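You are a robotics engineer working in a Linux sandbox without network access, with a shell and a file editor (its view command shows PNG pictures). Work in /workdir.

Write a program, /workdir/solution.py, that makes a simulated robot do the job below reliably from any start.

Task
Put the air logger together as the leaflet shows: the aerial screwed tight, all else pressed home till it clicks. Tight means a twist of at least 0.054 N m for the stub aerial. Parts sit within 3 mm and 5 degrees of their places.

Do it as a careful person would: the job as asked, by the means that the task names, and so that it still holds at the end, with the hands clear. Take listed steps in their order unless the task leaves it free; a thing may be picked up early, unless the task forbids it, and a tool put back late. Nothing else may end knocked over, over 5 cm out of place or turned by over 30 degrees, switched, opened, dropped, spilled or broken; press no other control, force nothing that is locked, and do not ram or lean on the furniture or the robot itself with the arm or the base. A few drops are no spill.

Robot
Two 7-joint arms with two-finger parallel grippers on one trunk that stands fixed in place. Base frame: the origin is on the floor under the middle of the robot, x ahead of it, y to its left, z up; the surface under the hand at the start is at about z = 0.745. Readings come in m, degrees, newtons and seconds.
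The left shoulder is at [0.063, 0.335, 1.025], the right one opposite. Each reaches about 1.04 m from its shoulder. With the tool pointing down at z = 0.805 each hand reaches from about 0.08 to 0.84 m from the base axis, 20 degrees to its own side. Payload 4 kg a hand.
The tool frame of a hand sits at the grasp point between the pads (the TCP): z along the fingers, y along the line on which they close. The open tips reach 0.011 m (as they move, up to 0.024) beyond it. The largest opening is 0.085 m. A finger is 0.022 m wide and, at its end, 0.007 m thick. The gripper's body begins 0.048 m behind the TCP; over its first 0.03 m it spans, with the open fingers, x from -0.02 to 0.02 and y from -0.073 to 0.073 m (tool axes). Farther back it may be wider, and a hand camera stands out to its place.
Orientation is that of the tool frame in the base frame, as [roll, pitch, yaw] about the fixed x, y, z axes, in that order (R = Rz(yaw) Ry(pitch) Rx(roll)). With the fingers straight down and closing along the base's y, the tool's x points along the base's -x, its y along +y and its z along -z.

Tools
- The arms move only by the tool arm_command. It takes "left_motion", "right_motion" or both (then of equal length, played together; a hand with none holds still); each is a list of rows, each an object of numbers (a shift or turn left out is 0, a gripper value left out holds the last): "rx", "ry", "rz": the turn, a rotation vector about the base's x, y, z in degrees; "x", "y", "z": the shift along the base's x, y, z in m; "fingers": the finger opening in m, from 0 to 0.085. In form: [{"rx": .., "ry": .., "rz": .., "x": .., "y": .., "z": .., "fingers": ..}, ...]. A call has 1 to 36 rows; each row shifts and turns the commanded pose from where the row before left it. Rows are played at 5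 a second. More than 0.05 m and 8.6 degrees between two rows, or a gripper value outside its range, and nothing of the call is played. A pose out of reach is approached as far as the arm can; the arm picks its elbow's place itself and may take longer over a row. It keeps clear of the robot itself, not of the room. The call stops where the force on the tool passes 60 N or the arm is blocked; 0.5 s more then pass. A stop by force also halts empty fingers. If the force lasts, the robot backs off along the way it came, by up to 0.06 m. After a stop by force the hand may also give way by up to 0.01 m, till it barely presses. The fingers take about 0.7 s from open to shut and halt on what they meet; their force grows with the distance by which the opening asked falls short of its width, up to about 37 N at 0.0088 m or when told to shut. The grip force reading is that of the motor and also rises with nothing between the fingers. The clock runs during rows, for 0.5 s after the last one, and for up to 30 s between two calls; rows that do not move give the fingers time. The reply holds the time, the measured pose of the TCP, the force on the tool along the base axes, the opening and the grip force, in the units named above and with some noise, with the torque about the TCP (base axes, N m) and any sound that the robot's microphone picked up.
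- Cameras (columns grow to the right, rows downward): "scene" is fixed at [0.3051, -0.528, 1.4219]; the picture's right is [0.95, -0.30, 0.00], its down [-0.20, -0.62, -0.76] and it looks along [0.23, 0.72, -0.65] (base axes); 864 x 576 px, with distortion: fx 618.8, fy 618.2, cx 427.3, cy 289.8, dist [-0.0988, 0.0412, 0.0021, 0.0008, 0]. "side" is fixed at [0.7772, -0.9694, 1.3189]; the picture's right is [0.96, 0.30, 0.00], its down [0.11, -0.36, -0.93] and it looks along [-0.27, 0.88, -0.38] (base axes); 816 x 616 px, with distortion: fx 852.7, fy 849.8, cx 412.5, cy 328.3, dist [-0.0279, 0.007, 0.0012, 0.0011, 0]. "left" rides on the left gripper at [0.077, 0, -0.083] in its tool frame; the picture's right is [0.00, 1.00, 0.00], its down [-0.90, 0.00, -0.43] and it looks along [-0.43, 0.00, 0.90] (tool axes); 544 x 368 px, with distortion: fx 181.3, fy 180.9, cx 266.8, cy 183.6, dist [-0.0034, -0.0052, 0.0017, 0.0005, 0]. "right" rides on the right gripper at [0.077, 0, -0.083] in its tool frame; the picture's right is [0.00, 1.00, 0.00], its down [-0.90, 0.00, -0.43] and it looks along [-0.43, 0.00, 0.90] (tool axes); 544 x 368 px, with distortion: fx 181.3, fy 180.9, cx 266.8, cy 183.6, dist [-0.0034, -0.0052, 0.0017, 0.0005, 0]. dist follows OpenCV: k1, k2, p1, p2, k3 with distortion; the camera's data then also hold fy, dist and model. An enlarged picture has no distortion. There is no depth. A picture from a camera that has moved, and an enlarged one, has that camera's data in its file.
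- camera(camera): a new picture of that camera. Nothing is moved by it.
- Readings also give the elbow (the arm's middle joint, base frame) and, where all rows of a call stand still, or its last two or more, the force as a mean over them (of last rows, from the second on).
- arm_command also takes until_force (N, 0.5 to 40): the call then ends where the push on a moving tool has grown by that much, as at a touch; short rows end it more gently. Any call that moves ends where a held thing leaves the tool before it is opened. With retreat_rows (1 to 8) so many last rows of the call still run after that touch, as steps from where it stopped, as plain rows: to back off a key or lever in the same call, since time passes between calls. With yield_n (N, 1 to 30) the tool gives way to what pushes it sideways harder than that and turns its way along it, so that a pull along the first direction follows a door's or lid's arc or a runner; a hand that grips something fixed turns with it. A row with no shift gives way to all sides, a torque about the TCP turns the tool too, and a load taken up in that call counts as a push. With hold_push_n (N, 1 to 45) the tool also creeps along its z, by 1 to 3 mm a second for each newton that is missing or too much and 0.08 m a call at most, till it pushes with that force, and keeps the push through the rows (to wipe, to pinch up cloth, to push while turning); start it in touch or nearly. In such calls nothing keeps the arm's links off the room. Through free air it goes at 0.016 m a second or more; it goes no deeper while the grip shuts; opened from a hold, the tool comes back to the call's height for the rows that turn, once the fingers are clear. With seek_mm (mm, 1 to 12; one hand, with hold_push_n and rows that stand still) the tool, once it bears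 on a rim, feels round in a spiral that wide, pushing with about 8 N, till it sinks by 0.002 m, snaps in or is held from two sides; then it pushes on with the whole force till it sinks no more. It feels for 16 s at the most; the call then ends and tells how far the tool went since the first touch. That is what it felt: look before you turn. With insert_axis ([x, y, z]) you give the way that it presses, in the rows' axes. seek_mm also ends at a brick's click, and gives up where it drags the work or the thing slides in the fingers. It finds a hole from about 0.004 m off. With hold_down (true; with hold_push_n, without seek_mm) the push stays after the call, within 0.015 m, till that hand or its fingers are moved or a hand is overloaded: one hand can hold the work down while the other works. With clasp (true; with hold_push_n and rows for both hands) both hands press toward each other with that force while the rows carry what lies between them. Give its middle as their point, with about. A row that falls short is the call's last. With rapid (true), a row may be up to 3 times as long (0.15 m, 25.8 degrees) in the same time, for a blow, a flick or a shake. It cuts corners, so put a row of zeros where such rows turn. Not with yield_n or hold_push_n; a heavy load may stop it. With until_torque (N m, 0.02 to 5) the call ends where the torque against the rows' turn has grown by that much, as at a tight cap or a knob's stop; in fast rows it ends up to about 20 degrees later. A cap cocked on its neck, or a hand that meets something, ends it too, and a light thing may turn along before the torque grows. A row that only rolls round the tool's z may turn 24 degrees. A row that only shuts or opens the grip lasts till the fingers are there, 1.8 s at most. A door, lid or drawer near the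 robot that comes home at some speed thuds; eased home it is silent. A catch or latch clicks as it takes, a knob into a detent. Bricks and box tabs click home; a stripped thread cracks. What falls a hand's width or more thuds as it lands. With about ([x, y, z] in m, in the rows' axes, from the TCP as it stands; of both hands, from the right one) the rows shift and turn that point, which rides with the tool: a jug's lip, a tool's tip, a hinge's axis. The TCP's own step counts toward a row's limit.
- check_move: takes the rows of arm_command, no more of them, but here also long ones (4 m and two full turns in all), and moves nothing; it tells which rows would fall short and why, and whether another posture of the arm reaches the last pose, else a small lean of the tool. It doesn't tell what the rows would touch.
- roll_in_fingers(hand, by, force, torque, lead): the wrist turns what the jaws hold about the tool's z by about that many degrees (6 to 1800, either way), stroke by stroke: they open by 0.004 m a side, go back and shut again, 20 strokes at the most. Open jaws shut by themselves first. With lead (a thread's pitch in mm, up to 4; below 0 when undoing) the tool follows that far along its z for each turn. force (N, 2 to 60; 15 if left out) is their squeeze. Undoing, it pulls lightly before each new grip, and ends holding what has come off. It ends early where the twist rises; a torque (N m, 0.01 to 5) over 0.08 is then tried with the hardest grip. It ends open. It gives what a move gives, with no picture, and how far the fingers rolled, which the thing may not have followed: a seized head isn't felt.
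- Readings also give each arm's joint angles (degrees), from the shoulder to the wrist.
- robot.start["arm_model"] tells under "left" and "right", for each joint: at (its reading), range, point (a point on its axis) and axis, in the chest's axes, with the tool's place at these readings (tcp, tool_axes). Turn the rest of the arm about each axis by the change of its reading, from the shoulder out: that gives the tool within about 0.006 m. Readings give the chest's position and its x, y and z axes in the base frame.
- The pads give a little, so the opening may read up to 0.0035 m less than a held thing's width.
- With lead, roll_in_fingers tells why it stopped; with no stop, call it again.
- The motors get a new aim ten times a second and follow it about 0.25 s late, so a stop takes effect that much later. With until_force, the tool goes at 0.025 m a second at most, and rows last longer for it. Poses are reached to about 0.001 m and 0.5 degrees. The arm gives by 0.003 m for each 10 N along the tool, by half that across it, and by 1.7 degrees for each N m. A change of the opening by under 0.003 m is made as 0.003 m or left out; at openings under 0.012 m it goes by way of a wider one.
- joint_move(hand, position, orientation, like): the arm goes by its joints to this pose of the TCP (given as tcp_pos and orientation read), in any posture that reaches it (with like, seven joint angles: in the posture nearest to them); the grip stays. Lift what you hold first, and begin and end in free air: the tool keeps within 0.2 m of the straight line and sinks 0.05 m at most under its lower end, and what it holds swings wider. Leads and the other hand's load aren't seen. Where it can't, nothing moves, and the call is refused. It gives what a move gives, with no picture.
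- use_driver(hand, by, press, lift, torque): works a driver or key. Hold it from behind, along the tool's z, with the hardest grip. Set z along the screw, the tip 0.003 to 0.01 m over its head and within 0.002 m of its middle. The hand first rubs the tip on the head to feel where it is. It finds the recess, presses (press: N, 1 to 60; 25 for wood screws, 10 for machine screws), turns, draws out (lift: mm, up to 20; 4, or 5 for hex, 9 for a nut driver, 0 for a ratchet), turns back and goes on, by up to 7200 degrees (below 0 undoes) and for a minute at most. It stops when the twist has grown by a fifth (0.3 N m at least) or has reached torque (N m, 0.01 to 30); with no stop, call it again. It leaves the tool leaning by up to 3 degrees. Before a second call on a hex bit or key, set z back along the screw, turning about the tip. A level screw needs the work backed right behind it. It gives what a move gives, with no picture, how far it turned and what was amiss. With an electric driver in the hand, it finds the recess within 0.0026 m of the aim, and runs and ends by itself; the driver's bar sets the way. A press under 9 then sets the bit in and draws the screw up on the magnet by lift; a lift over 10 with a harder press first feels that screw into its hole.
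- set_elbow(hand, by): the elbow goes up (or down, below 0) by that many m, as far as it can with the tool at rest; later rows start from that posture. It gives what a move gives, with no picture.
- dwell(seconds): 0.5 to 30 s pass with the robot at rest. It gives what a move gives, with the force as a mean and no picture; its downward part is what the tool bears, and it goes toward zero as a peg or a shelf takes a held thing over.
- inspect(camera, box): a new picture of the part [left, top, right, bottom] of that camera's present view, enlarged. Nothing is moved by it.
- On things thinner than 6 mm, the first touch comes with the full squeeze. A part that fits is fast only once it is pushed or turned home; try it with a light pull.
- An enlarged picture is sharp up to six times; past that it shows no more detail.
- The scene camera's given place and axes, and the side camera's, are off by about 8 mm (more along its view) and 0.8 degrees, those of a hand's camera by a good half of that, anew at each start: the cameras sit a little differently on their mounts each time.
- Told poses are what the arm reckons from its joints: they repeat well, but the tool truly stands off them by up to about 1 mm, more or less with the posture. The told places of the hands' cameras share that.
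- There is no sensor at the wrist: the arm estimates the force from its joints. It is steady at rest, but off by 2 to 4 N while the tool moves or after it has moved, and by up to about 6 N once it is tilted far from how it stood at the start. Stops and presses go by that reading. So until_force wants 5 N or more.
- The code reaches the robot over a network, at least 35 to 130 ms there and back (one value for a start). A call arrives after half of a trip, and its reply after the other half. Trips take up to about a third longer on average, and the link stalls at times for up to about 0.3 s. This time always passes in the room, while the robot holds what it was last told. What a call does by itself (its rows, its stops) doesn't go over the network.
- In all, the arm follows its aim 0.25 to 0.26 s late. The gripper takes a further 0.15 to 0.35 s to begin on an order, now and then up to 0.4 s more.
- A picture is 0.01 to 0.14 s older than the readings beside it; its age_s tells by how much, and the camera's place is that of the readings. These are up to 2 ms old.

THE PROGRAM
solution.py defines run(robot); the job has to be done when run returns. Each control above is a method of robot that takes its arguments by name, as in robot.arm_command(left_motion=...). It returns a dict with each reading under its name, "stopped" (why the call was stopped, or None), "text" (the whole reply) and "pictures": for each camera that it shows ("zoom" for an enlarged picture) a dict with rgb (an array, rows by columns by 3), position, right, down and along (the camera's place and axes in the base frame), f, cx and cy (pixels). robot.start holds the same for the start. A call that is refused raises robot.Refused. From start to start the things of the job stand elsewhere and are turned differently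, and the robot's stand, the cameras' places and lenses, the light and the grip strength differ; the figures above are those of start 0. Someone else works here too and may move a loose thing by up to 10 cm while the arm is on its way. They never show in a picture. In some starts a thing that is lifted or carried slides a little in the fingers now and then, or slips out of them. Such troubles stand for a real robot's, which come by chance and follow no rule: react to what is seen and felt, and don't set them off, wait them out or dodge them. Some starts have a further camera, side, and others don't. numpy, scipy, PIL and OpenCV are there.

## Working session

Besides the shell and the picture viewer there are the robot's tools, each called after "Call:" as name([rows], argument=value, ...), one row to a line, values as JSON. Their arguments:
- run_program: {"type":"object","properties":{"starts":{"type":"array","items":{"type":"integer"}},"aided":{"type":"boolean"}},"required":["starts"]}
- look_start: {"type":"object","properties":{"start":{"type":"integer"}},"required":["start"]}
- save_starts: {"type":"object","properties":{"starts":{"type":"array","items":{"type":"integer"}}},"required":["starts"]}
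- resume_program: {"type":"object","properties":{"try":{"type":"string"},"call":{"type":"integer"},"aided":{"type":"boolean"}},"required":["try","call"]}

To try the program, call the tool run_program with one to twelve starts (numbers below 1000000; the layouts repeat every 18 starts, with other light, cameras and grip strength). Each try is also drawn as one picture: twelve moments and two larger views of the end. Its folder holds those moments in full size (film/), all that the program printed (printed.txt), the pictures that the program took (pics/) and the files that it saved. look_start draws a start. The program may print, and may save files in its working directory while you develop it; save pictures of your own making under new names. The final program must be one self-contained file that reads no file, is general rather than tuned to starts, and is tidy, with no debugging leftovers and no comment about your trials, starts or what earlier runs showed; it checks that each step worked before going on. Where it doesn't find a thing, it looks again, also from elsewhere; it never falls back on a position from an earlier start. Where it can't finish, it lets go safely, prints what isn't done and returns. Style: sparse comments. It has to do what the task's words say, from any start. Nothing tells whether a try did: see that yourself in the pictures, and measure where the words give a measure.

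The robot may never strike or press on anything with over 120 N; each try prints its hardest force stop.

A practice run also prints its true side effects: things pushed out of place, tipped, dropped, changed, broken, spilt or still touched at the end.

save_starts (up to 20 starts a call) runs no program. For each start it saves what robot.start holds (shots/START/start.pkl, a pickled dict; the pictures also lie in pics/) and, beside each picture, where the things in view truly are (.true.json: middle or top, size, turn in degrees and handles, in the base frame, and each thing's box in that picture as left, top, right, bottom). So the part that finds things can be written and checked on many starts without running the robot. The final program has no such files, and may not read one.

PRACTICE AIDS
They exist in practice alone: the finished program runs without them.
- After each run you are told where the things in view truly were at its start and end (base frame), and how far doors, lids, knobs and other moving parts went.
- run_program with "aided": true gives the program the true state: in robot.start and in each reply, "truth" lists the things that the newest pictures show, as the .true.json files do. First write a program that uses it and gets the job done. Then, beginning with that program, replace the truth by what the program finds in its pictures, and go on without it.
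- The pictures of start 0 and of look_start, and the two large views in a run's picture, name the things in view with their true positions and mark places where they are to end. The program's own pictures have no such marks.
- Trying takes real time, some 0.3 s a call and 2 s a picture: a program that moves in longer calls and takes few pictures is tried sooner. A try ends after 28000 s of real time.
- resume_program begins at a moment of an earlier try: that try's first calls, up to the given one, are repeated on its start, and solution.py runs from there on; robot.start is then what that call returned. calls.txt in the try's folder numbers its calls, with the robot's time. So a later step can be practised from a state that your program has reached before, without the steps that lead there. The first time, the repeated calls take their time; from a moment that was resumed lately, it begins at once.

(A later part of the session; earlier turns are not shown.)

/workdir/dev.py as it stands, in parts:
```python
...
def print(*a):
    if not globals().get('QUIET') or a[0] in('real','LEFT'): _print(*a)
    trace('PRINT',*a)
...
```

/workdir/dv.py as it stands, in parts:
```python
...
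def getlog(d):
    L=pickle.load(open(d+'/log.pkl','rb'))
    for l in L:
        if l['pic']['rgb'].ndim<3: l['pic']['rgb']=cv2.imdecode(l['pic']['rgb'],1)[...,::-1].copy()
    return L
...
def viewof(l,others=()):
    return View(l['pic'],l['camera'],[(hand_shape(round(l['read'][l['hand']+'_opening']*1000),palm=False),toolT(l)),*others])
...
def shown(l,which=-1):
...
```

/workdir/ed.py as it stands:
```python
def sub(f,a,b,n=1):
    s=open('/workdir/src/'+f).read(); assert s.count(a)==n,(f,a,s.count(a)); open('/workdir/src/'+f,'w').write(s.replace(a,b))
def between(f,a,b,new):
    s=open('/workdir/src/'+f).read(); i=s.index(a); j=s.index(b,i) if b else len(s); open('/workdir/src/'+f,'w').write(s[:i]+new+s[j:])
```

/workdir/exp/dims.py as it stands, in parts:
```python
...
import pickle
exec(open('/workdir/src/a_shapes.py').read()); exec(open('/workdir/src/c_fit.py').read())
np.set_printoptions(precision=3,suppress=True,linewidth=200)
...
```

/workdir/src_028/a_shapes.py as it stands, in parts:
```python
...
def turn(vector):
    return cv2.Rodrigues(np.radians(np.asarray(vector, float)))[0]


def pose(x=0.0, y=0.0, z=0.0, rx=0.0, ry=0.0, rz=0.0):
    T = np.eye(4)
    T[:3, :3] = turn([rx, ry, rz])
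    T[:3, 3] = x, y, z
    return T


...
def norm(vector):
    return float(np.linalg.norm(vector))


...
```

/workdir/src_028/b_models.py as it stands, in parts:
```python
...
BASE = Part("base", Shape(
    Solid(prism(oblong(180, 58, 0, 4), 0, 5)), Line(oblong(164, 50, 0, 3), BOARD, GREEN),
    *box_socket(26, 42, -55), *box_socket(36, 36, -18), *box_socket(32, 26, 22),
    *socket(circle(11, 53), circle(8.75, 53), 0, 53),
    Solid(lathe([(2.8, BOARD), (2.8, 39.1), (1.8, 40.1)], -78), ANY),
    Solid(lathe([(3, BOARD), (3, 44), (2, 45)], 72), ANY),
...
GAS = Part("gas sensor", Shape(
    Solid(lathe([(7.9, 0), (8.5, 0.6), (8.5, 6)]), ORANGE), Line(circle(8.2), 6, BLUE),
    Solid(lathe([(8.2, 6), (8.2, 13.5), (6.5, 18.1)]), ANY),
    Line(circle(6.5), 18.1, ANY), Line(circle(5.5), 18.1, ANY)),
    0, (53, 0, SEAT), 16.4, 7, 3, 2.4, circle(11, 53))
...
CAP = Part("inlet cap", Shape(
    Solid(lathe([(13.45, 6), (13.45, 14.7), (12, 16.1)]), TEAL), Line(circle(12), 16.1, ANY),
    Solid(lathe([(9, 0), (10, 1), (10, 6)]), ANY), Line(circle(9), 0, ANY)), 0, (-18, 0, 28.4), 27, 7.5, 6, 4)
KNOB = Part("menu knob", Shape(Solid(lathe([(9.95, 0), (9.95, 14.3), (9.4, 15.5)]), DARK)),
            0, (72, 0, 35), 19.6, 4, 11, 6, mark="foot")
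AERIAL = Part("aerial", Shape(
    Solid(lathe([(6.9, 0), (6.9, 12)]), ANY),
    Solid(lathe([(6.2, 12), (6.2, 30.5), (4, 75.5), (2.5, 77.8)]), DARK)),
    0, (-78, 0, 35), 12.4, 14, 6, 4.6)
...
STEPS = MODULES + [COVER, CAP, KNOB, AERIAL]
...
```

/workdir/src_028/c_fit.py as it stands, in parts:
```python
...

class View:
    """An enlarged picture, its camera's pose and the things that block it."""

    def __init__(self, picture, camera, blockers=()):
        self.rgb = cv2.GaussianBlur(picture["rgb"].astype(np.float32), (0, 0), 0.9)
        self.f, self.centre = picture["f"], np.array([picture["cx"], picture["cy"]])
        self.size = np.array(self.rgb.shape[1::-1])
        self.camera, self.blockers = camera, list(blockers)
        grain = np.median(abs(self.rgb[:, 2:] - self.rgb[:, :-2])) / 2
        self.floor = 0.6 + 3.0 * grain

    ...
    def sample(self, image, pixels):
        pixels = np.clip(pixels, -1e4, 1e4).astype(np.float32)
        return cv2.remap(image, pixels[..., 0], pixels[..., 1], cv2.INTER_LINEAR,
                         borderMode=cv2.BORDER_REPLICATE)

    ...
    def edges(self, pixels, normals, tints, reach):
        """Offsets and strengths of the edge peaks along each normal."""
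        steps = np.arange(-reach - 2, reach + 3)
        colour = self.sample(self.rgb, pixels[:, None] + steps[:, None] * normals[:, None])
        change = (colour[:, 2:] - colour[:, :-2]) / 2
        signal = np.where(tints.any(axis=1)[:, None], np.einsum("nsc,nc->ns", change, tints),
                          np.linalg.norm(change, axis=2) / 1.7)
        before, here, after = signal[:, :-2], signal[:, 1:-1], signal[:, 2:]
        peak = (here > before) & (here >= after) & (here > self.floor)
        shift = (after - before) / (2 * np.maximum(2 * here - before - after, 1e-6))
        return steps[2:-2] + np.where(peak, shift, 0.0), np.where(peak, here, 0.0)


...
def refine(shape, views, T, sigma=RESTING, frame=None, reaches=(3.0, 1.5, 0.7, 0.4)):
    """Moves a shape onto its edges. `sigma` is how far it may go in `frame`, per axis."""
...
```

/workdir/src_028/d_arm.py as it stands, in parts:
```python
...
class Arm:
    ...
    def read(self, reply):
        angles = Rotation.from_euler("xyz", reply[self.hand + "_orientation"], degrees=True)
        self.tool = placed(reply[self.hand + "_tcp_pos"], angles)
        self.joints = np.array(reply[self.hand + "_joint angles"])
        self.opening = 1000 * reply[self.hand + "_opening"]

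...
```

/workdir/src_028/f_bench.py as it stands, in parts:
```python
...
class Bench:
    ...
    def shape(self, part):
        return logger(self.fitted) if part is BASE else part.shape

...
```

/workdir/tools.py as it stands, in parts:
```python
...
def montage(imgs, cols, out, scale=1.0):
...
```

```bash
cd /workdir; awk '/^DROPPED inlet/{f=1} /^DROPPED menu/{f=0} f' runs/028_start14/trace.txt | grep -vE '^\s+\[' | cut -c1-260 | head -50;  awk '/^DROPPED menu/{f=1} /^DROPPED aer/{f=0} f' runs/028_start1/trace.txt | grep -vE '^\s+\[' | cut -c1-260 | head -24
```

```text
DROPPED inlet cap carry [0.476, 0.083, 0.753] tilt 0 tool [482.7 123.9 893.4]
PRINT inlet cap: drop carry 0
fallen (0.72, 1) (0.72, 1) (0.72, 1) (0.71, 1) (0.71, 1) (0.71, 1) (0.71, 1) (0.7, 1)
examine inlet cap [482.7 123.9] 0.72 [475.33  84.01 745.82  -0.02   0.89   2.52] tilt 1 true-est [ 0.55 -1.02 -0.87] tilt 0
plan left -19.931750937821448 150
recheck inlet cap 0.83 [475.04  83.84 745.    -0.    -0.   177.37] [ 0.53 -0.11  0.38] true-est [ 0.96 -0.84 -0.05] tilt 0
recheck inlet cap 0.74 [474.81  83.8  745.    -0.     0.   177.95] [0.22 0.05 0.59] true-est [ 1.19 -0.8  -0.05] tilt 0
grip 0.46 [ 0.65  0.01  0.34  0.14  0.04 -1.01] true-est [ 1.67 -0.79 -0.05] tilt 0
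carry 0 2
recheck base 0.94 [532.91 192.94 745.     0.     0.   -44.35] [-0.8  -0.2  -0.02] true-est [1.09 0.06 0.5 ] tilt 0
regauge (0.4, [0.01, -0.0, 0.0, -0.0]) (0.4, [0.0, -0.02, 0.16, -0.0]) (0.61, [1.35, 0.04, -1.76, 0.75]) (0.4, [0.01, -0.0, 0.0, -0.0]) true-est [ 1.53 -0.47  0.55] tilt 0
put_down 0.0 [340.   0. 745.   0.   0.   0.]
carry 0 2
regauge (0.54, [0.0, -0.02, 0.0, -0.0]) (0.52, [0.0, -0.02, 0.03, -0.0]) (0.68, [1.13, -0.04, -1.4, 0.76]) (0.54, [0.0, -0.02, 0.0, -0.0]) true-est [ 0.1  -0.3   0.15] tilt 0
PRINT inlet cap: it has to be taken afresh
plan left -19.83952243739584 315
recheck inlet cap 0.8 [338.93   0.14 745.    -0.    -0.    -1.74] [-1.07  0.14 -1.74] true-est [ 1.07 -1.14 -0.05] tilt 0
recheck inlet cap 0.74 [338.77   0.29 745.    -0.    -0.    -1.97] [-0.17  0.15 -0.22] true-est [ 1.23 -1.29 -0.05] tilt 0
grip 0.53 [-0.5  -0.05 -0.16  0.07  0.07 -2.04] true-est [ 1.66 -1.22  0.95] tilt 0
carry 0 2
recheck base 0.94 [533.27 193.23 745.     0.     0.   -44.3 ] [0.06 0.45 0.05] true-est [ 0.73 -0.23  0.5 ] tilt 0
regauge (0.42, [0.0, 0.0, -0.0, -0.0]) (0.44, [0.0, 0.0, -0.06, -0.0]) (0.6, [1.11, 0.01, -1.59, 0.69]) (0.42, [0.0, 0.0, -0.0, -0.0]) true-est [ 1.7  -1.46  1.05] tilt 1
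put_down 0.0 [340.   0. 745.   0.   0.   0.]
carry 0 2
regauge (0.54, [0.0, -0.01, -0.0, -0.0]) (0.55, [0.0, -0.02, -0.06, -0.0]) (0.68, [1.03, -0.02, -1.42, 0.75]) (0.54, [0.0, -0.01, -0.0, -0.0]) true-est [ 1.13 -0.87  0.05] tilt 0
PRINT inlet cap: it has to be taken afresh
plan left -19.83952243739584 315
recheck inlet cap 0.8 [340.42  -0.29 745.    -0.    -0.    -0.13] [ 0.42 -0.29 -0.13] true-est [ 0.58 -0.71 -0.05] tilt 0
recheck inlet cap 0.73 [340.33  -0.48 745.    -0.    -0.    -1.15] [-0.09 -0.18 -1.02] true-est [ 0.67 -0.52 -0.05] tilt 0
grip 0.54 [-0.33 -0.05 -0.26  0.14 -0.14 -1.57] true-est [ 1.21 -0.88 -0.05] tilt 0
carry 0 2
recheck base 0.95 [533.41 193.26 745.     0.     0.   -44.25] [0.08 0.13 0.05] true-est [ 0.59 -0.26  0.5 ] tilt 0
regauge (0.38, [0.01, -0.0, 0.0, -0.0]) (0.37, [0.0, -0.0, 0.03, -0.0]) (0.6, [1.31, 0.03, -1.87, 0.74]) (0.38, [0.01, -0.0, 0.0, -0.0]) true-est [ 1.07 -1.3   1.15] tilt 0
put_down 0.0 [340.   0. 745.   0.   0.   0.]
carry 0 2
regauge (0.49, [0.0, -0.0, -0.0, -0.0]) (0.49, [0.0, 0.0, -0.02, -0.0]) (0.69, [1.1, 0.01, -1.47, 0.85]) (0.49, [0.0, -0.0, -0.0, -0.0]) true-est [ 1.09 -1.13  0.95] tilt 1
PRINT inlet cap: it has to be taken afresh
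plan left -19.83952243739584 315
recheck inlet cap 0.79 [340.42  -0.94 745.    -0.    -0.    -0.18] [ 0.42 -0.94 -0.18] true-est [ 0.58 -0.06 -0.05] tilt 0
recheck inlet cap 0.75 [340.6   -0.86 745.    -0.    -0.    -0.38] [ 0.18  0.08 -0.2 ] true-est [ 0.4  -0.14 -0.05] tilt 0
grip 0.46 [-0.95  0.53 -0.06 -0.14 -0.   -1.04] true-est [ 1.45 -1.51  0.95] tilt 0
carry 0 2
recheck base 0.95 [533.45 193.16 745.     0.     0.   -44.36] [ 0.1  -0.04 -0.12] true-est [ 0.55 -0.16  0.5 ] tilt 0
regauge (0.42, [0.01, 0.01, 0.0, -0.0]) (0.45, [0.0, 0.0, 0.05, -0.0]) (0.6, [1.32, 0.07, -1.87, 0.8]) (0.42, [0.01, 0.01, 0.0, -0.0]) true-est [ 1.36 -1.18  0.45] tilt 0
come_in 0.0
recheck base 1.0 [532.96 193.04 745.     0.     0.   -44.29] [-0.26 -0.44  0.08] true-est [ 1.04 -0.03  0.5 ] tilt 0
regauge (0.51, [0.01, -0.01, 0.0, -0.0]) (0.51, [0.0, -0.02, 0.06, -0.0]) (0.58, [1.7, 0.11, -2.39, 1.13]) (0.51, [0.01, -0.01, 0.0, -0.0]) true-est [ 1.28 -1.16  1.15] tilt 0
before [ 0.2  -0.53  8.  ]
touch [ 0.13 -0.17  1.  ]  
pushed [-0.7  -0.43 -0.6 ]   snap
DROPPED menu knob base [0.414, 0.151, 0.787] tilt 0 tool [414.9 151.4 886. ]
PRINT menu knob: drop base 0
fallen (0.94, 180) (0.93, 180) (0.93, 180) (0.93, 180) (0.93, 180) (0.93, 0) (0.92, 180) (0.92, 180)
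examine menu knob [414.9 151.4] 0.93 [414.54 151.44 779.95  -0.19  -0.17  -5.4 ] tilt 0 true-est [-0.52 -0.46 -0.7 ] tilt 0
mark top 0.87 0.08129004
mark top 0.86 0.06968988
mark top 0.87 0.12754375
recheck menu knob 0.98 [414.49 150.97 779.95  -0.12  -0.24 -51.76] [ 0.33 -0.33  0.17] true-est [-0.47  0.   -0.7 ] tilt 0
recheck menu knob 0.98 [414.31 150.96 779.95  -0.1   -0.24 -43.78] [-0.11 -0.14  7.98] true-est [-0.28  0.01 -0.7 ] tilt 0
grip 0.94 [-0.05 -0.38 -0.01  0.12 -0.07 -0.1 ] true-est [-0.3   0.23  0.3 ] tilt 0
shift left 0 30 35.00759537809636 menu knob
put_down 0.0 [300.   0. 745.   0.   0. -30.]
carry 10 2
regauge (0.78, [-0.02, 0.0, -0.01, -0.0]) (0.8, [-0.01, 0.0, -0.06, -0.0]) (0.96, [-0.89, -0.0, 0.86, 1.2]) (0.78, [-0.02, 0.0, -0.01, -0.0]) true-est [0.3  0.63 0.49] tilt 0
plan left -19.773627486942775 330
recheck menu knob 0.97 [299.74   0.46 745.     0.     0.   -31.69] [-0.46  0.27 -1.69] true-est [ 0.26 -0.46  0.25] tilt 0
recheck menu knob 0.88 [299.52   0.31 745.     0.     0.   -35.41] [-0.1  -0.25 -3.72] true-est [ 0.48 -0.31  0.25] tilt 0
grip 0.87 [-0.22 -0.24 -0.06 -0.1  -0.17 -1.08] true-est [ 0.06 -0.82  1.25] tilt 0
carry 0 2
recheck base 0.93 [429.45  79.93 745.     0.    -0.    89.61] [ 0.07  0.56 -0.05] true-est [-0.45  0.07  0.5 ] tilt 0
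regauge (0.98, [-0.01, -0.0, -0.01, 0.0]) (0.96, [0.0, -0.0, -0.04, 0.0]) (0.98, [0.11, -0.0, -0.2, 0.82]) (0.98, [-0.01, -0.0, -0.01, 0.0]) true-est [ 0.41 -1.74  1.14] tilt 0
come_in 0.0
recheck base 0.99 [429.47  79.95 745.     0.    -0.    89.55] [ 0.02 -0.02 -0.07] true-est [-0.47  0.05  0.5 ] tilt 0
regauge (0.94, [-0.0, -0.01, -0.01, 0.0]) (0.94, [0.0, -0.0, -0.03, 0.0]) (0.96, [0.13, -0.01, -0.19, 0.67]) (0.94, [-0.0, -0.01, -0.01, 0.0]) true-est [-0.03 -0.64  1.14] tilt 0
```

```bash
cd /workdir; python - <<'E'
import sys; sys.path.insert(0,'/workdir')
from dv import *
def cap(l): return any(abs(f['size'][0]-26.9)<0.1 for f in l['fits'])
ims=[]
L=getlog('runs/028_start0'); ims+=[shown(l,0) for l in L if l['n'] in (331,335,337)]
L=getlog('runs/028_start5'); c=[l for l in L if cap(l) and l['truth']['inlet cap']['tilt']>170]; ims+=[shown(l,0) for l in c[:5]]
L=getlog('runs/028_start14'); c=[l for l in L if cap(l) and 'discover' not in l['who'] and 'examine' not in l['who']]; ims+=[shown(l,0) for l in c[4:10]]
L=getlog('runs/028_start7'); ims+=[shown(l,0) for l in L if l['n'] in (345,355)]
montage(ims,4,'pics/m.png',0.9)
E
```

```text
(no output)
```

View /workdir/pics/m.png

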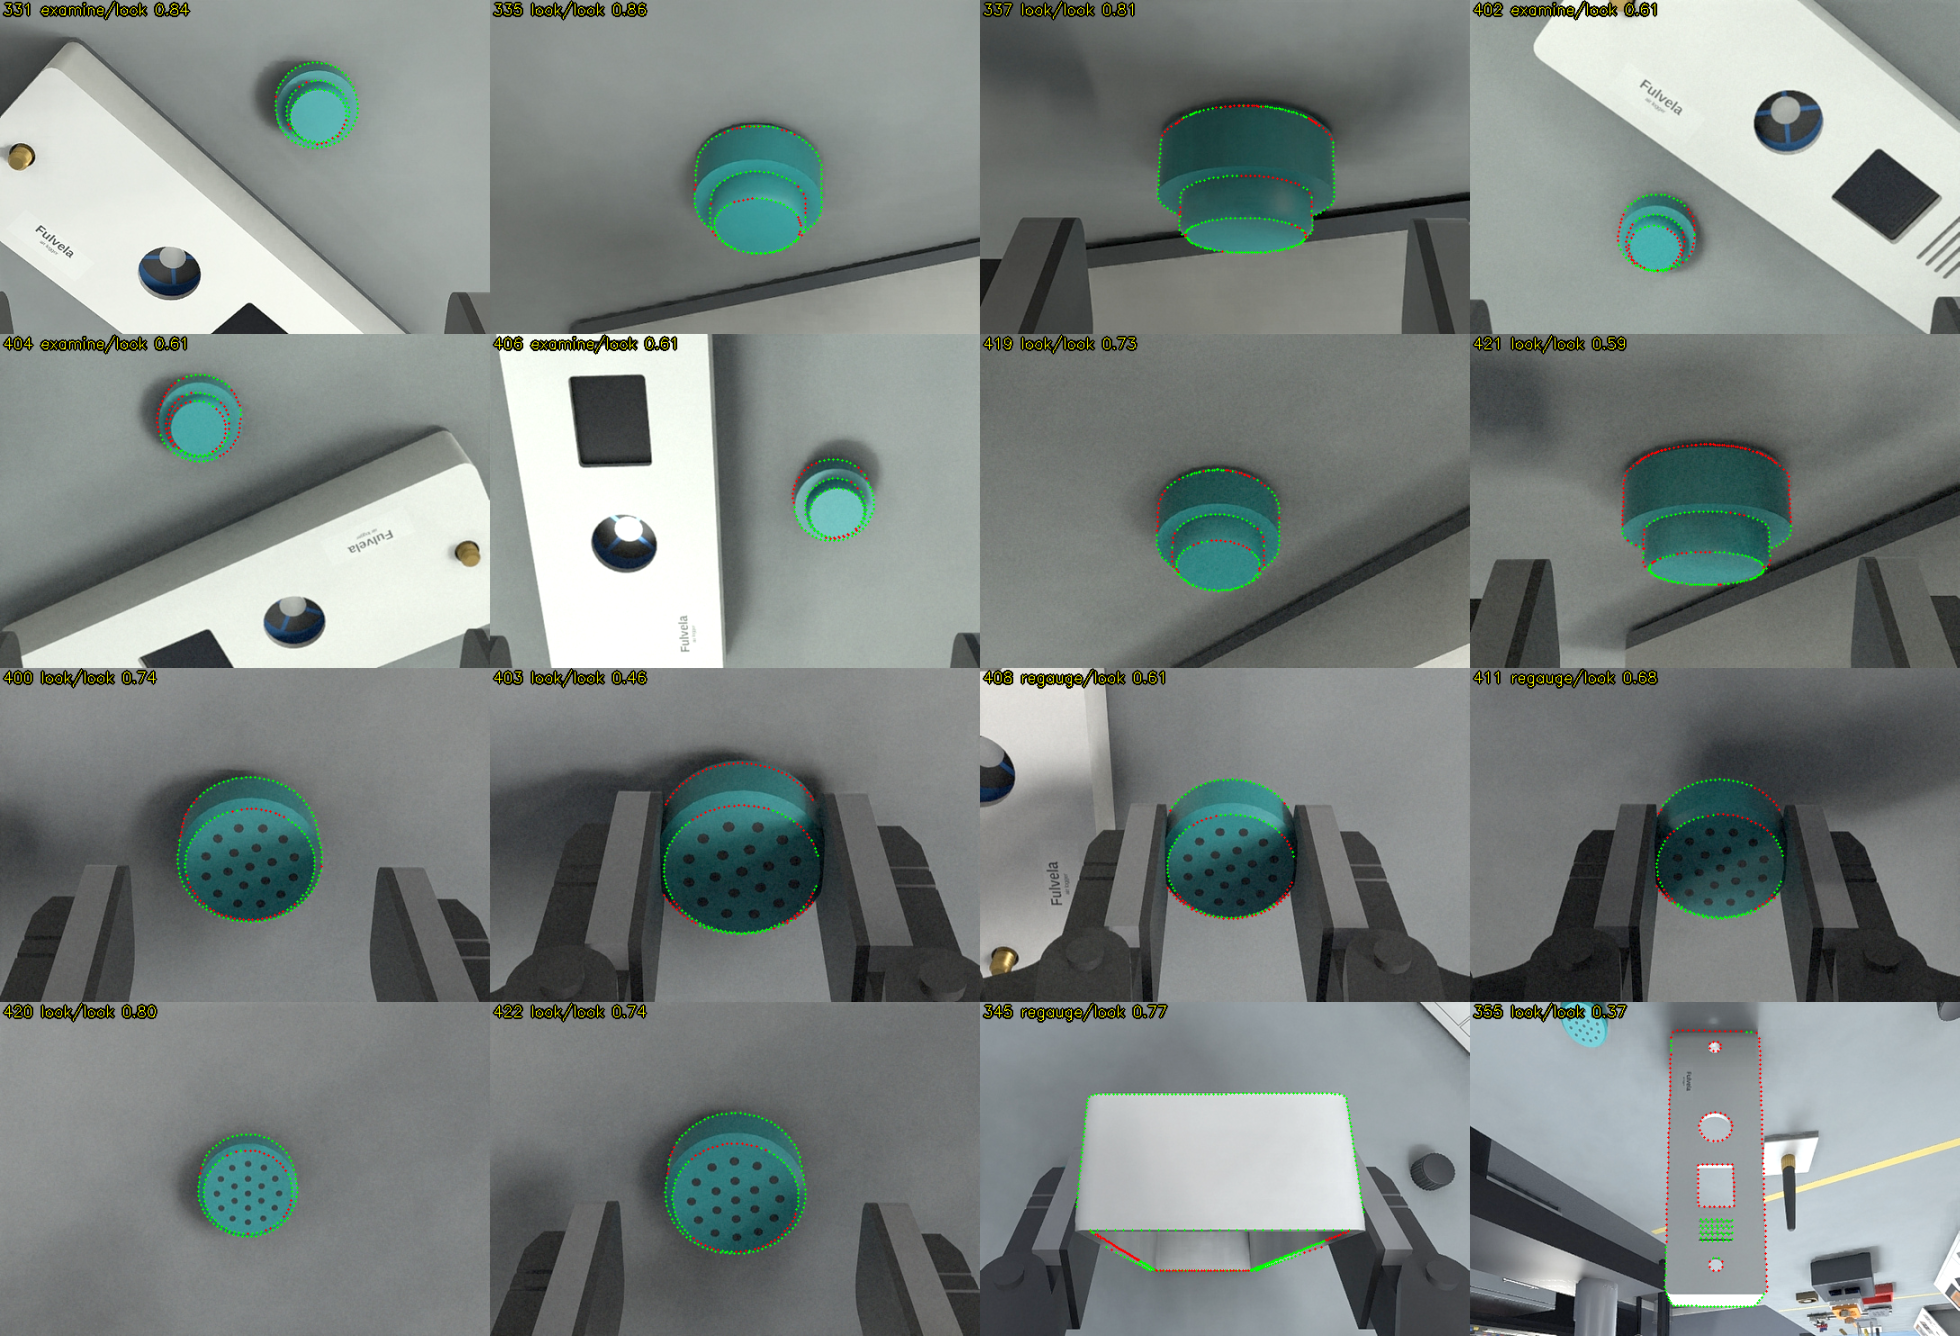

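```bash
cd /workdir; grep -m1 -A22 '^shift left 140' runs/028_start34/trace.txt | cut -c1-230; grep -A30 '^shift left 180' runs/028_start34/trace.txt | cut -c1-200 | grep -E '^(calib|PRINT|put|rech)';  python - <<'E'
import sys; sys.path.insert(0,'/workdir')
from dv import *
L=getlog('runs/028_start34'); last=None
for l in L:
    t=[(k[:12],l['truth'][k]['centre'],l['truth'][k]['tilt']) for k in('logger cover','stub aerial','logger base') if k in l['truth']]
    key=[(np.round(x[1],2).tolist(),x[2]//10) for x in t]
    if key!=last and l['n']>300: print(l['n'],l['who'],t)
    last=key
E
```

```text
shift left 140 0 49.7179397992913 cover
put_down 2.0 [420.    20.   835.05  90.73  52.38 -90.73]
  [340] 786s carry/rise l [444.8 103.  828.9] [-180.0, 39.8, -169.2] o=57.9 F=[0.0, 0.4, 1.1]    
carry 45 3
  [341] 787s carry/rise l [444.9 103.6 873.8] [-180.0, 39.8, -169.1] o=57.9 F=[-0.2, -1.7, -0.2]    
  [342] 789s travel/travel l [444.9 103.5 935.1] [179.9, 39.6, -169.3] o=57.9 F=[-0.7, -1.8, -0.5]  q=[ 69  19  18 124  61  33  66]  
  [343] 797s travel/travel l [ 418.7   18.5 1012.9] [174.6, -49.7, -115.9] o=57.9 F=[-1.1, -1.4, -1.9]  q=[ 39  38  44  89 -63 102 134]  
  [344] 798s shift/put_down l [418.9  18.7 922.8] [174.5, -49.7, -115.9] o=57.9 F=[-0.6, -1.2, -0.6]    
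regauge (0.02, [-0.0, 0.07, -0.0, -0.0]) (0.06, [-0.0, 0.1, -1.4, -0.0]) (0.07, [-0.23, 0.11, -0.79, -0.12]) (0.02, [-0.0, 0.07, -0.0, -0.0]) true-est [ 7.74 23.05  5.93] tilt 111
  [346] 800s shift/put_down l [419.1  19.  918.7] [174.5, -49.8, -115.8] o=57.9 F=[-1.7, -1.6, -0.8]    
  [347] 802s release/lower l [419.5  19.  909.2] [174.4, -49.7, -115.7] o=57.9 F=[-2.4, -0.5, 0.4] {'until_force': 5}  STOP stopped in row 8 (left hand): the force on the tool changed by as much as was asked; the commanded pose no
  [348] 803s put_down/release l [419.5  18.9 909.1] [174.4, -49.7, -115.7] o=57.9 F=[-2.4, -0.7, 0.3]    
  [349] 804s let_go/fingers l [419.5  18.9 909.1] [174.4, -49.7, -115.7] o=72.0 F=[-2.4, -0.6, 0.0]    
  [350] 806s release/let_go l [438.6  49.5 939.3] [174.4, -49.6, -115.8] o=72.0 F=[-0.9, -0.3, -0.6]    
  [351] 807s pick/rise l [438.3  49.2 990.5] [174.4, -49.6, -115.7] o=72.0 F=[-0.5, -1.7, 0.1]    
  [352] 809s travel/travel l [ 438.6   48.9 1030.2] [174.1, -49.6, -115.5] o=72.0 F=[-1.2, -0.7, -0.3]  q=[ 22  35  22  84 -53  97 127]  
  [353] 814s travel/travel l [ 373.8  -59.8 1029.9] [-179.9, 55.0, -119.8] o=72.0 F=[-0.1, -0.7, -0.9]  q=[ 81  53  22  52  28 109  59]  
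  [354] 815s travel/travel l [374.  -59.9 987.2] [-180.0, 55.0, -119.9] o=72.0 F=[1.6, -0.6, 2.3]  q=[ 81  55  21  56  27 104  55]  
recheck cover 0.21 [422.31  14.02 835.05  93.07  50.1  -93.07] [ 0.    4.99 -0.  ] true-est [-17.6  -29.33 -73.05] tilt 174
PRINT cover: the cover is not where it was
  [356] 817s back_off/fingers l [374.  -59.7 987.6] [-180.0, 55.0, -119.9] o=80.0 F=[1.7, -0.6, 1.6]    
  [357] 821s travel/travel l [ 380.1  250.  1039.6] [180.0, 0.0, 0.1] o=80.0 F=[0.0, -2.4, -1.5]  q=[ 37   4  25 104  -2  72 -12]  
  [359] 823s travel/travel l [ 570.4  250.5 1039.6] [179.9, 0.1, 0.0] o=80.0 F=[-0.1, -1.6, 1.3]  q=[ 20  30  19  69 -10  83  -1]  
put_down 27.881161201602453 [ 460.    -40.    773.   -173.87   46.59    0.  ]
calib view 0.25 [371.05 142.14 743.94   0.7   -0.81  85.32]
calib view 0.21 [373.3  144.29 759.7    1.09  -0.97  89.28]
calib view 0.22 [376.14 138.57 751.4    0.36   0.47  91.38]
calib view 0.16 [367.48 144.96 766.33   0.94  -0.16  92.2 ]
calib view 0.26 [370.2  142.65 739.9    0.35  -1.15  86.76]
calib view 0.2 [371.46 143.66 757.48   1.49  -1.    90.65]
calib view 0.19 [376.29 143.92 762.94   0.23  -0.94  91.49]
calib view 0.17 [367.6  144.73 766.5    1.39  -0.6   92.48]
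310 ['travel', '_drop', 'look'] [('logger cover', [0.517, 0.118, 0.759], 180), ('stub aerial', [0.564, 0.131, 0.753], 93), ('logger base', [0.38, 0.167, 0.768], 0)]
345 ['put_down', 'regauge', 'look'] [('logger cover', [0.421, 0.031, 0.853], 111), ('stub aerial', [0.426, 0.044, 0.801], 145), ('logger base', [0.366, 0.139, 0.768], 0)]
355 ['recheck', 'look', 'look'] [('logger cover', [0.397, -0.027, 0.762], 174), ('stub aerial', [0.435, 0.003, 0.754], 93), ('logger base', [0.366, 0.139, 0.768], 0)]
382 ['put_down', 'regauge', 'look'] [('logger cover', [0.459, -0.04, 0.771], 180), ('stub aerial', [0.488, -0.079, 0.765], 93), ('logger base', [0.366, 0.139, 0.768], 0)]
391 ['calibrate', 'look', 'look'] [('logger cover', [0.46, -0.04, 0.759], 180), ('stub aerial', [0.488, -0.079, 0.753], 93), ('logger base', [0.366, 0.139, 0.768], 0)]
457 ['put_down', 'regauge', 'look'] [('logger cover', [0.433, -0.028, 0.849], 90), ('stub aerial', [0.46, -0.051, 0.761], 76), ('logger base', [0.366, 0.139, 0.768], 0)]
467 ['recheck', 'look', 'look'] [('logger cover', [0.432, -0.028, 0.835], 90), ('stub aerial', [0.457, -0.052, 0.752], 89), ('logger base', [0.366, 0.139, 0.768], 0)]
```

```bash
cd /workdir; python - <<'E'
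from ed import *
sub('c_fit.py',"""        colour = self.sample(self.rgb, pixels[:, None] + steps[:, None] * normals[:, None])
""","""        across, along = pixels[:, None] + steps[:, None] * normals[:, None], normals[:, None, ::-1] * [1, -1]
        colour = np.mean([self.sample(self.rgb, across + k * along) for k in BAND], axis=0)
""")
sub('c_fit.py',"        self.floor = 0.6 + 3.0 * grain","        self.grain = grain\n        self.floor = 0.6 + GRAIN * grain")
sub('c_fit.py',"class View:","BAND, GRAIN = (-2.5, 0, 2.5), 2.0\n\n\nclass View:")
E
cat > exp/t23.py <<'E'
import sys,re; sys.path.insert(0,'/workdir')
import dv
from dv import *
from collections import defaultdict
from multiprocessing import Pool
PARTS={tuple(np.round(p.shape.high-p.shape.low,1)):p for p in STEPS+[BASE]}
CFG=[((0,),3.0),((-2,0,2),2.0),((-2.5,0,2.5),1.8),((-3,-1,1,3),1.7)]
def one(d):
    out=[]; rng=np.random.default_rng(0)
    for l in getlog(d):
        if not l['fits'] or not ({'recheck','regauge','pick'}&set(l['who'])): continue
        f=l['fits'][0] if 'regauge' in l['who'] else max(l['fits'],key=lambda f:f['score']); p=PARTS.get(tuple(np.round(f['size'],1)))
        if p is None or f['score']<0.35 or (p is BASE and l['truth']['battery pack']['centre'][2]>0.758): continue
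        row=[]
        off=pose(*np.r_[turn([0,0,rng.uniform(0,360)])[:2,0]*9,0]); small=pose(*rng.normal(0,0.7,2))
        for band,g in CFG:
            dv.BAND,dv.GRAIN=band,g
            v=viewof(l); r=refine(p.shape,[v],small@f['T']); b=refine(p.shape,[v],off@f['T'])
            row.append((r.score,norm((r.T-f['T'])[:2,3]),b.score if norm((b.T-f['T'])[:2,3])>3 else np.nan))
        out.append((p.name,v.grain,row))
    return out
R=sum(Pool(2).map(one,sorted(glob.glob('runs/027*'))+['runs/028_start14','runs/028_start5']),[])
print('grain',np.percentile([r[1] for r in R],[0,10,50,90,100]))
for p in STEPS+[BASE]:
    A=np.array([r[2] for r in R if r[0]==p.name]); print(p.name,len(A))
    for i,c in enumerate(CFG): print('   ',c,'score p0/10/50',np.percentile(A[:,i,0],[0,10,50]),'shift p50/90/100',np.percentile(A[:,i,1],[50,90,100]),'false p50/90/100',np.nanpercentile(A[:,i,2],[50,90,100]))
E
time OMP_NUM_THREADS=1 python exp/t23.py
```

```text
grain [0.19 0.27 0.42 0.55 0.66]
battery 68
    ((0,), 3.0) score p0/10/50 [0.44 0.83 1.  ] shift p50/90/100 [0.   0.01 0.05] false p50/90/100 [0.29 0.58 0.74]
    ((-2, 0, 2), 2.0) score p0/10/50 [0.44 0.88 1.  ] shift p50/90/100 [0.01 0.02 0.05] false p50/90/100 [0.32 0.57 0.74]
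    ((-2.5, 0, 2.5), 1.8) score p0/10/50 [0.44 0.9  1.  ] shift p50/90/100 [0.01 0.02 0.05] false p50/90/100 [0.32 0.58 0.75]
    ((-3, -1, 1, 3), 1.7) score p0/10/50 [0.44 0.89 1.  ] shift p50/90/100 [0.01 0.02 0.06] false p50/90/100 [0.34 0.58 0.75]
dust sensor 66
    ((0,), 3.0) score p0/10/50 [0.69 0.76 0.97] shift p50/90/100 [0.01 0.03 0.05] false p50/90/100 [0.22 0.34 0.36]
    ((-2, 0, 2), 2.0) score p0/10/50 [0.73 0.83 0.98] shift p50/90/100 [0.01 0.03 0.05] false p50/90/100 [0.24 0.35 0.37]
    ((-2.5, 0, 2.5), 1.8) score p0/10/50 [0.75 0.83 0.98] shift p50/90/100 [0.01 0.03 0.05] false p50/90/100 [0.24 0.35 0.37]
    ((-3, -1, 1, 3), 1.7) score p0/10/50 [0.75 0.83 0.98] shift p50/90/100 [0.01 0.02 0.05] false p50/90/100 [0.24 0.36 0.37]
display 74
    ((0,), 3.0) score p0/10/50 [0.34 0.67 0.92] shift p50/90/100 [0.   0.05 1.66] false p50/90/100 [0.15 0.39 0.6 ]
    ((-2, 0, 2), 2.0) score p0/10/50 [0.41 0.82 0.93] shift p50/90/100 [0.01 0.03 1.66] false p50/90/100 [0.18 0.4  0.6 ]
    ((-2.5, 0, 2.5), 1.8) score p0/10/50 [0.41 0.83 0.93] shift p50/90/100 [0.01 0.03 1.66] false p50/90/100 [0.19 0.41 0.6 ]
    ((-3, -1, 1, 3), 1.7) score p0/10/50 [0.41 0.83 0.93] shift p50/90/100 [0.01 0.03 1.66] false p50/90/100 [0.19 0.41 0.6 ]
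gas sensor 60
    ((0,), 3.0) score p0/10/50 [0.39 0.8  0.87] shift p50/90/100 [0.   0.01 0.03] false p50/90/100 [0.08 0.14 0.22]
    ((-2, 0, 2), 2.0) score p0/10/50 [0.44 0.81 0.89] shift p50/90/100 [0.   0.01 0.04] false p50/90/100 [0.09 0.15 0.26]
    ((-2.5, 0, 2.5), 1.8) score p0/10/50 [0.44 0.82 0.9 ] shift p50/90/100 [0.   0.01 0.03] false p50/90/100 [0.1  0.18 0.26]
    ((-3, -1, 1, 3), 1.7) score p0/10/50 [0.43 0.82 0.9 ] shift p50/90/100 [0.   0.01 0.04] false p50/90/100 [0.09 0.2  0.25]
cover 72
    ((0,), 3.0) score p0/10/50 [0.35 0.88 0.96] shift p50/90/100 [0.   0.05 0.34] false p50/90/100 [0.26 0.52 0.56]
    ((-2, 0, 2), 2.0) score p0/10/50 [0.36 0.88 0.96] shift p50/90/100 [0.01 0.05 0.34] false p50/90/100 [0.23 0.52 0.58]
    ((-2.5, 0, 2.5), 1.8) score p0/10/50 [0.37 0.89 0.96] shift p50/90/100 [0.01 0.05 0.35] false p50/90/100 [0.24 0.52 0.58]
    ((-3, -1, 1, 3), 1.7) score p0/10/50 [0.37 0.88 0.96] shift p50/90/100 [0.01 0.05 0.35] false p50/90/100 [0.25 0.52 0.55]
inlet cap 75
    ((0,), 3.0) score p0/10/50 [0.42 0.47 0.68] shift p50/90/100 [0.01 0.06 0.17] false p50/90/100 [0.08 0.13 0.33]
    ((-2, 0, 2), 2.0) score p0/10/50 [0.43 0.56 0.76] shift p50/90/100 [0.01 0.06 0.17] false p50/90/100 [0.09 0.13 0.35]
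    ((-2.5, 0, 2.5), 1.8) score p0/10/50 [0.43 0.58 0.77] shift p50/90/100 [0.01 0.06 0.18] false p50/90/100 [0.1  0.15 0.35]
    ((-3, -1, 1, 3), 1.7) score p0/10/50 [0.42 0.59 0.76] shift p50/90/100 [0.01 0.06 0.18] false p50/90/100 [0.1  0.16 0.38]
menu knob 65
    ((0,), 3.0) score p0/10/50 [0.34 0.72 0.84] shift p50/90/100 [0.02 0.05 0.09] false p50/90/100 [0.1  0.25 0.37]
    ((-2, 0, 2), 2.0) score p0/10/50 [0.41 0.75 0.91] shift p50/90/100 [0.03 0.06 0.08] false p50/90/100 [0.11 0.25 0.38]
    ((-2.5, 0, 2.5), 1.8) score p0/10/50 [0.37 0.76 0.92] shift p50/90/100 [0.03 0.06 0.09] false p50/90/100 [0.12 0.27 0.5 ]
    ((-3, -1, 1, 3), 1.7) score p0/10/50 [0.37 0.77 0.95] shift p50/90/100 [0.03 0.07 0.11] false p50/90/100 [0.13 0.26 0.38]
aerial 54
    ((0,), 3.0) score p0/10/50 [0.48 0.63 0.81] shift p50/90/100 [0.02 0.07 0.87] false p50/90/100 [0.2  0.42 0.58]
    ((-2, 0, 2), 2.0) score p0/10/50 [0.49 0.67 0.83] shift p50/90/100 [0.03 0.09 0.91] false p50/90/100 [0.19 0.4  0.52]
    ((-2.5, 0, 2.5), 1.8) score p0/10/50 [0.5  0.65 0.82] shift p50/90/100 [0.04 0.1  0.91] false p50/90/100 [0.19 0.4  0.56]
    ((-3, -1, 1, 3), 1.7) score p0/10/50 [0.51 0.65 0.82] shift p50/90/100 [0.05 0.11 0.91] false p50/90/100 [0.18 0.4  0.54]
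base 0Traceback (most recent call last):
  File "/workdir/exp/t23.py", line 26, in <module>
    for i,c in enumerate(CFG): print('   ',c,'score p0/10/50',np.percentile(A[:,i,0],[0,10,50]),'shift p50/90/100',np.percentile(A[:,i,1],[50,90,100]),'false p50/90/100',np.nanpercentile(A[:,i,2],[50,90,100]))
                                                                            ~^^^^^^^
IndexError: too many indices for array: array is 1-dimensional, but 3 were indexed

real	1m5.371s
user	1m47.476s
sys	0m0.734s
```

```bash
cd /workdir; python - <<'E'
from ed import *
sub('c_fit.py',"0.6 + GRAIN * grain","GRAIN[0] + GRAIN[1] * grain")
s=open('exp/t23.py').read()
s=s.replace("CFG=[((0,),3.0),((-2,0,2),2.0),((-2.5,0,2.5),1.8),((-3,-1,1,3),1.7)]","CFG=[((0,),(.6,3.0)),((-2.5,0,2.5),(.6,1.8)),((-2.5,0,2.5),(.4,1.6)),((-2.5,0,2.5),(.25,1.4))]")
s=s.replace("{'recheck','regauge','pick'}","{'recheck','regauge','pick','calibrate'}").replace("for p in STEPS+[BASE]:\n    A","for p in [BASE,GAS,CAP,KNOB,AERIAL]:\n    A").replace("p is None or","p not in (BASE,GAS,CAP,KNOB,AERIAL) or")
s=s.replace("l['truth']['battery pack']['centre'][2]>0.758","l['truth'].get('battery pack',{'centre':[0,0,0]})['centre'][2]>0.758")
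open('exp/t23.py','w').write(s)
E
time OMP_NUM_THREADS=1 python exp/t23.py
```

```text
grain [0.19 0.26 0.39 0.55 0.67]
base 40
    ((0,), (0.6, 3.0)) score p0/10/50 [0.63 0.69 0.79] shift p50/90/100 [0.   0.01 0.01] false p50/90/100 [0.14 0.28 0.39]
    ((-2.5, 0, 2.5), (0.6, 1.8)) score p0/10/50 [0.65 0.72 0.81] shift p50/90/100 [0.01 0.02 0.03] false p50/90/100 [0.15 0.31 0.4 ]
    ((-2.5, 0, 2.5), (0.4, 1.6)) score p0/10/50 [0.65 0.74 0.82] shift p50/90/100 [0.01 0.02 0.03] false p50/90/100 [0.17 0.33 0.41]
    ((-2.5, 0, 2.5), (0.25, 1.4)) score p0/10/50 [0.66 0.75 0.83] shift p50/90/100 [0.01 0.02 0.03] false p50/90/100 [0.18 0.34 0.42]
gas sensor 60
    ((0,), (0.6, 3.0)) score p0/10/50 [0.39 0.79 0.88] shift p50/90/100 [0.   0.01 0.02] false p50/90/100 [0.09 0.14 0.19]
    ((-2.5, 0, 2.5), (0.6, 1.8)) score p0/10/50 [0.44 0.81 0.9 ] shift p50/90/100 [0.   0.01 0.04] false p50/90/100 [0.1  0.16 0.21]
    ((-2.5, 0, 2.5), (0.4, 1.6)) score p0/10/50 [0.45 0.84 0.91] shift p50/90/100 [0.   0.01 0.04] false p50/90/100 [0.12 0.19 0.23]
    ((-2.5, 0, 2.5), (0.25, 1.4)) score p0/10/50 [0.47 0.85 0.92] shift p50/90/100 [0.   0.01 0.03] false p50/90/100 [0.14 0.22 0.27]
inlet cap 75
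    ((0,), (0.6, 3.0)) score p0/10/50 [0.42 0.47 0.66] shift p50/90/100 [0.01 0.06 0.18] false p50/90/100 [0.08 0.13 0.33]
    ((-2.5, 0, 2.5), (0.6, 1.8)) score p0/10/50 [0.43 0.58 0.77] shift p50/90/100 [0.01 0.06 0.18] false p50/90/100 [0.1  0.15 0.37]
    ((-2.5, 0, 2.5), (0.4, 1.6)) score p0/10/50 [0.44 0.62 0.79] shift p50/90/100 [0.01 0.07 0.18] false p50/90/100 [0.11 0.18 0.37]
    ((-2.5, 0, 2.5), (0.25, 1.4)) score p0/10/50 [0.43 0.64 0.79] shift p50/90/100 [0.01 0.07 0.19] false p50/90/100 [0.13 0.2  0.39]
menu knob 65
    ((0,), (0.6, 3.0)) score p0/10/50 [0.34 0.72 0.85] shift p50/90/100 [0.02 0.06 0.09] false p50/90/100 [0.08 0.19 0.32]
    ((-2.5, 0, 2.5), (0.6, 1.8)) score p0/10/50 [0.39 0.77 0.93] shift p50/90/100 [0.03 0.07 0.09] false p50/90/100 [0.11 0.25 0.36]
    ((-2.5, 0, 2.5), (0.4, 1.6)) score p0/10/50 [0.46 0.77 0.94] shift p50/90/100 [0.03 0.07 0.09] false p50/90/100 [0.12 0.23 0.38]
    ((-2.5, 0, 2.5), (0.25, 1.4)) score p0/10/50 [0.5  0.81 0.94] shift p50/90/100 [0.03 0.07 0.09] false p50/90/100 [0.13 0.24 0.35]
aerial 54
    ((0,), (0.6, 3.0)) score p0/10/50 [0.47 0.63 0.81] shift p50/90/100 [0.02 0.07 0.89] false p50/90/100 [0.15 0.43 0.55]
    ((-2.5, 0, 2.5), (0.6, 1.8)) score p0/10/50 [0.48 0.65 0.81] shift p50/90/100 [0.04 0.11 0.9 ] false p50/90/100 [0.17 0.45 0.57]
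    ((-2.5, 0, 2.5), (0.4, 1.6)) score p0/10/50 [0.51 0.67 0.82] shift p50/90/100 [0.04 0.11 0.9 ] false p50/90/100 [0.24 0.47 0.59]
    ((-2.5, 0, 2.5), (0.25, 1.4)) score p0/10/50 [0.52 0.67 0.82] shift p50/90/100 [0.04 0.11 0.9 ] false p50/90/100 [0.3  0.44 0.56]
real	0m45.276s
user	1m10.707s
sys	0m0.799s
```

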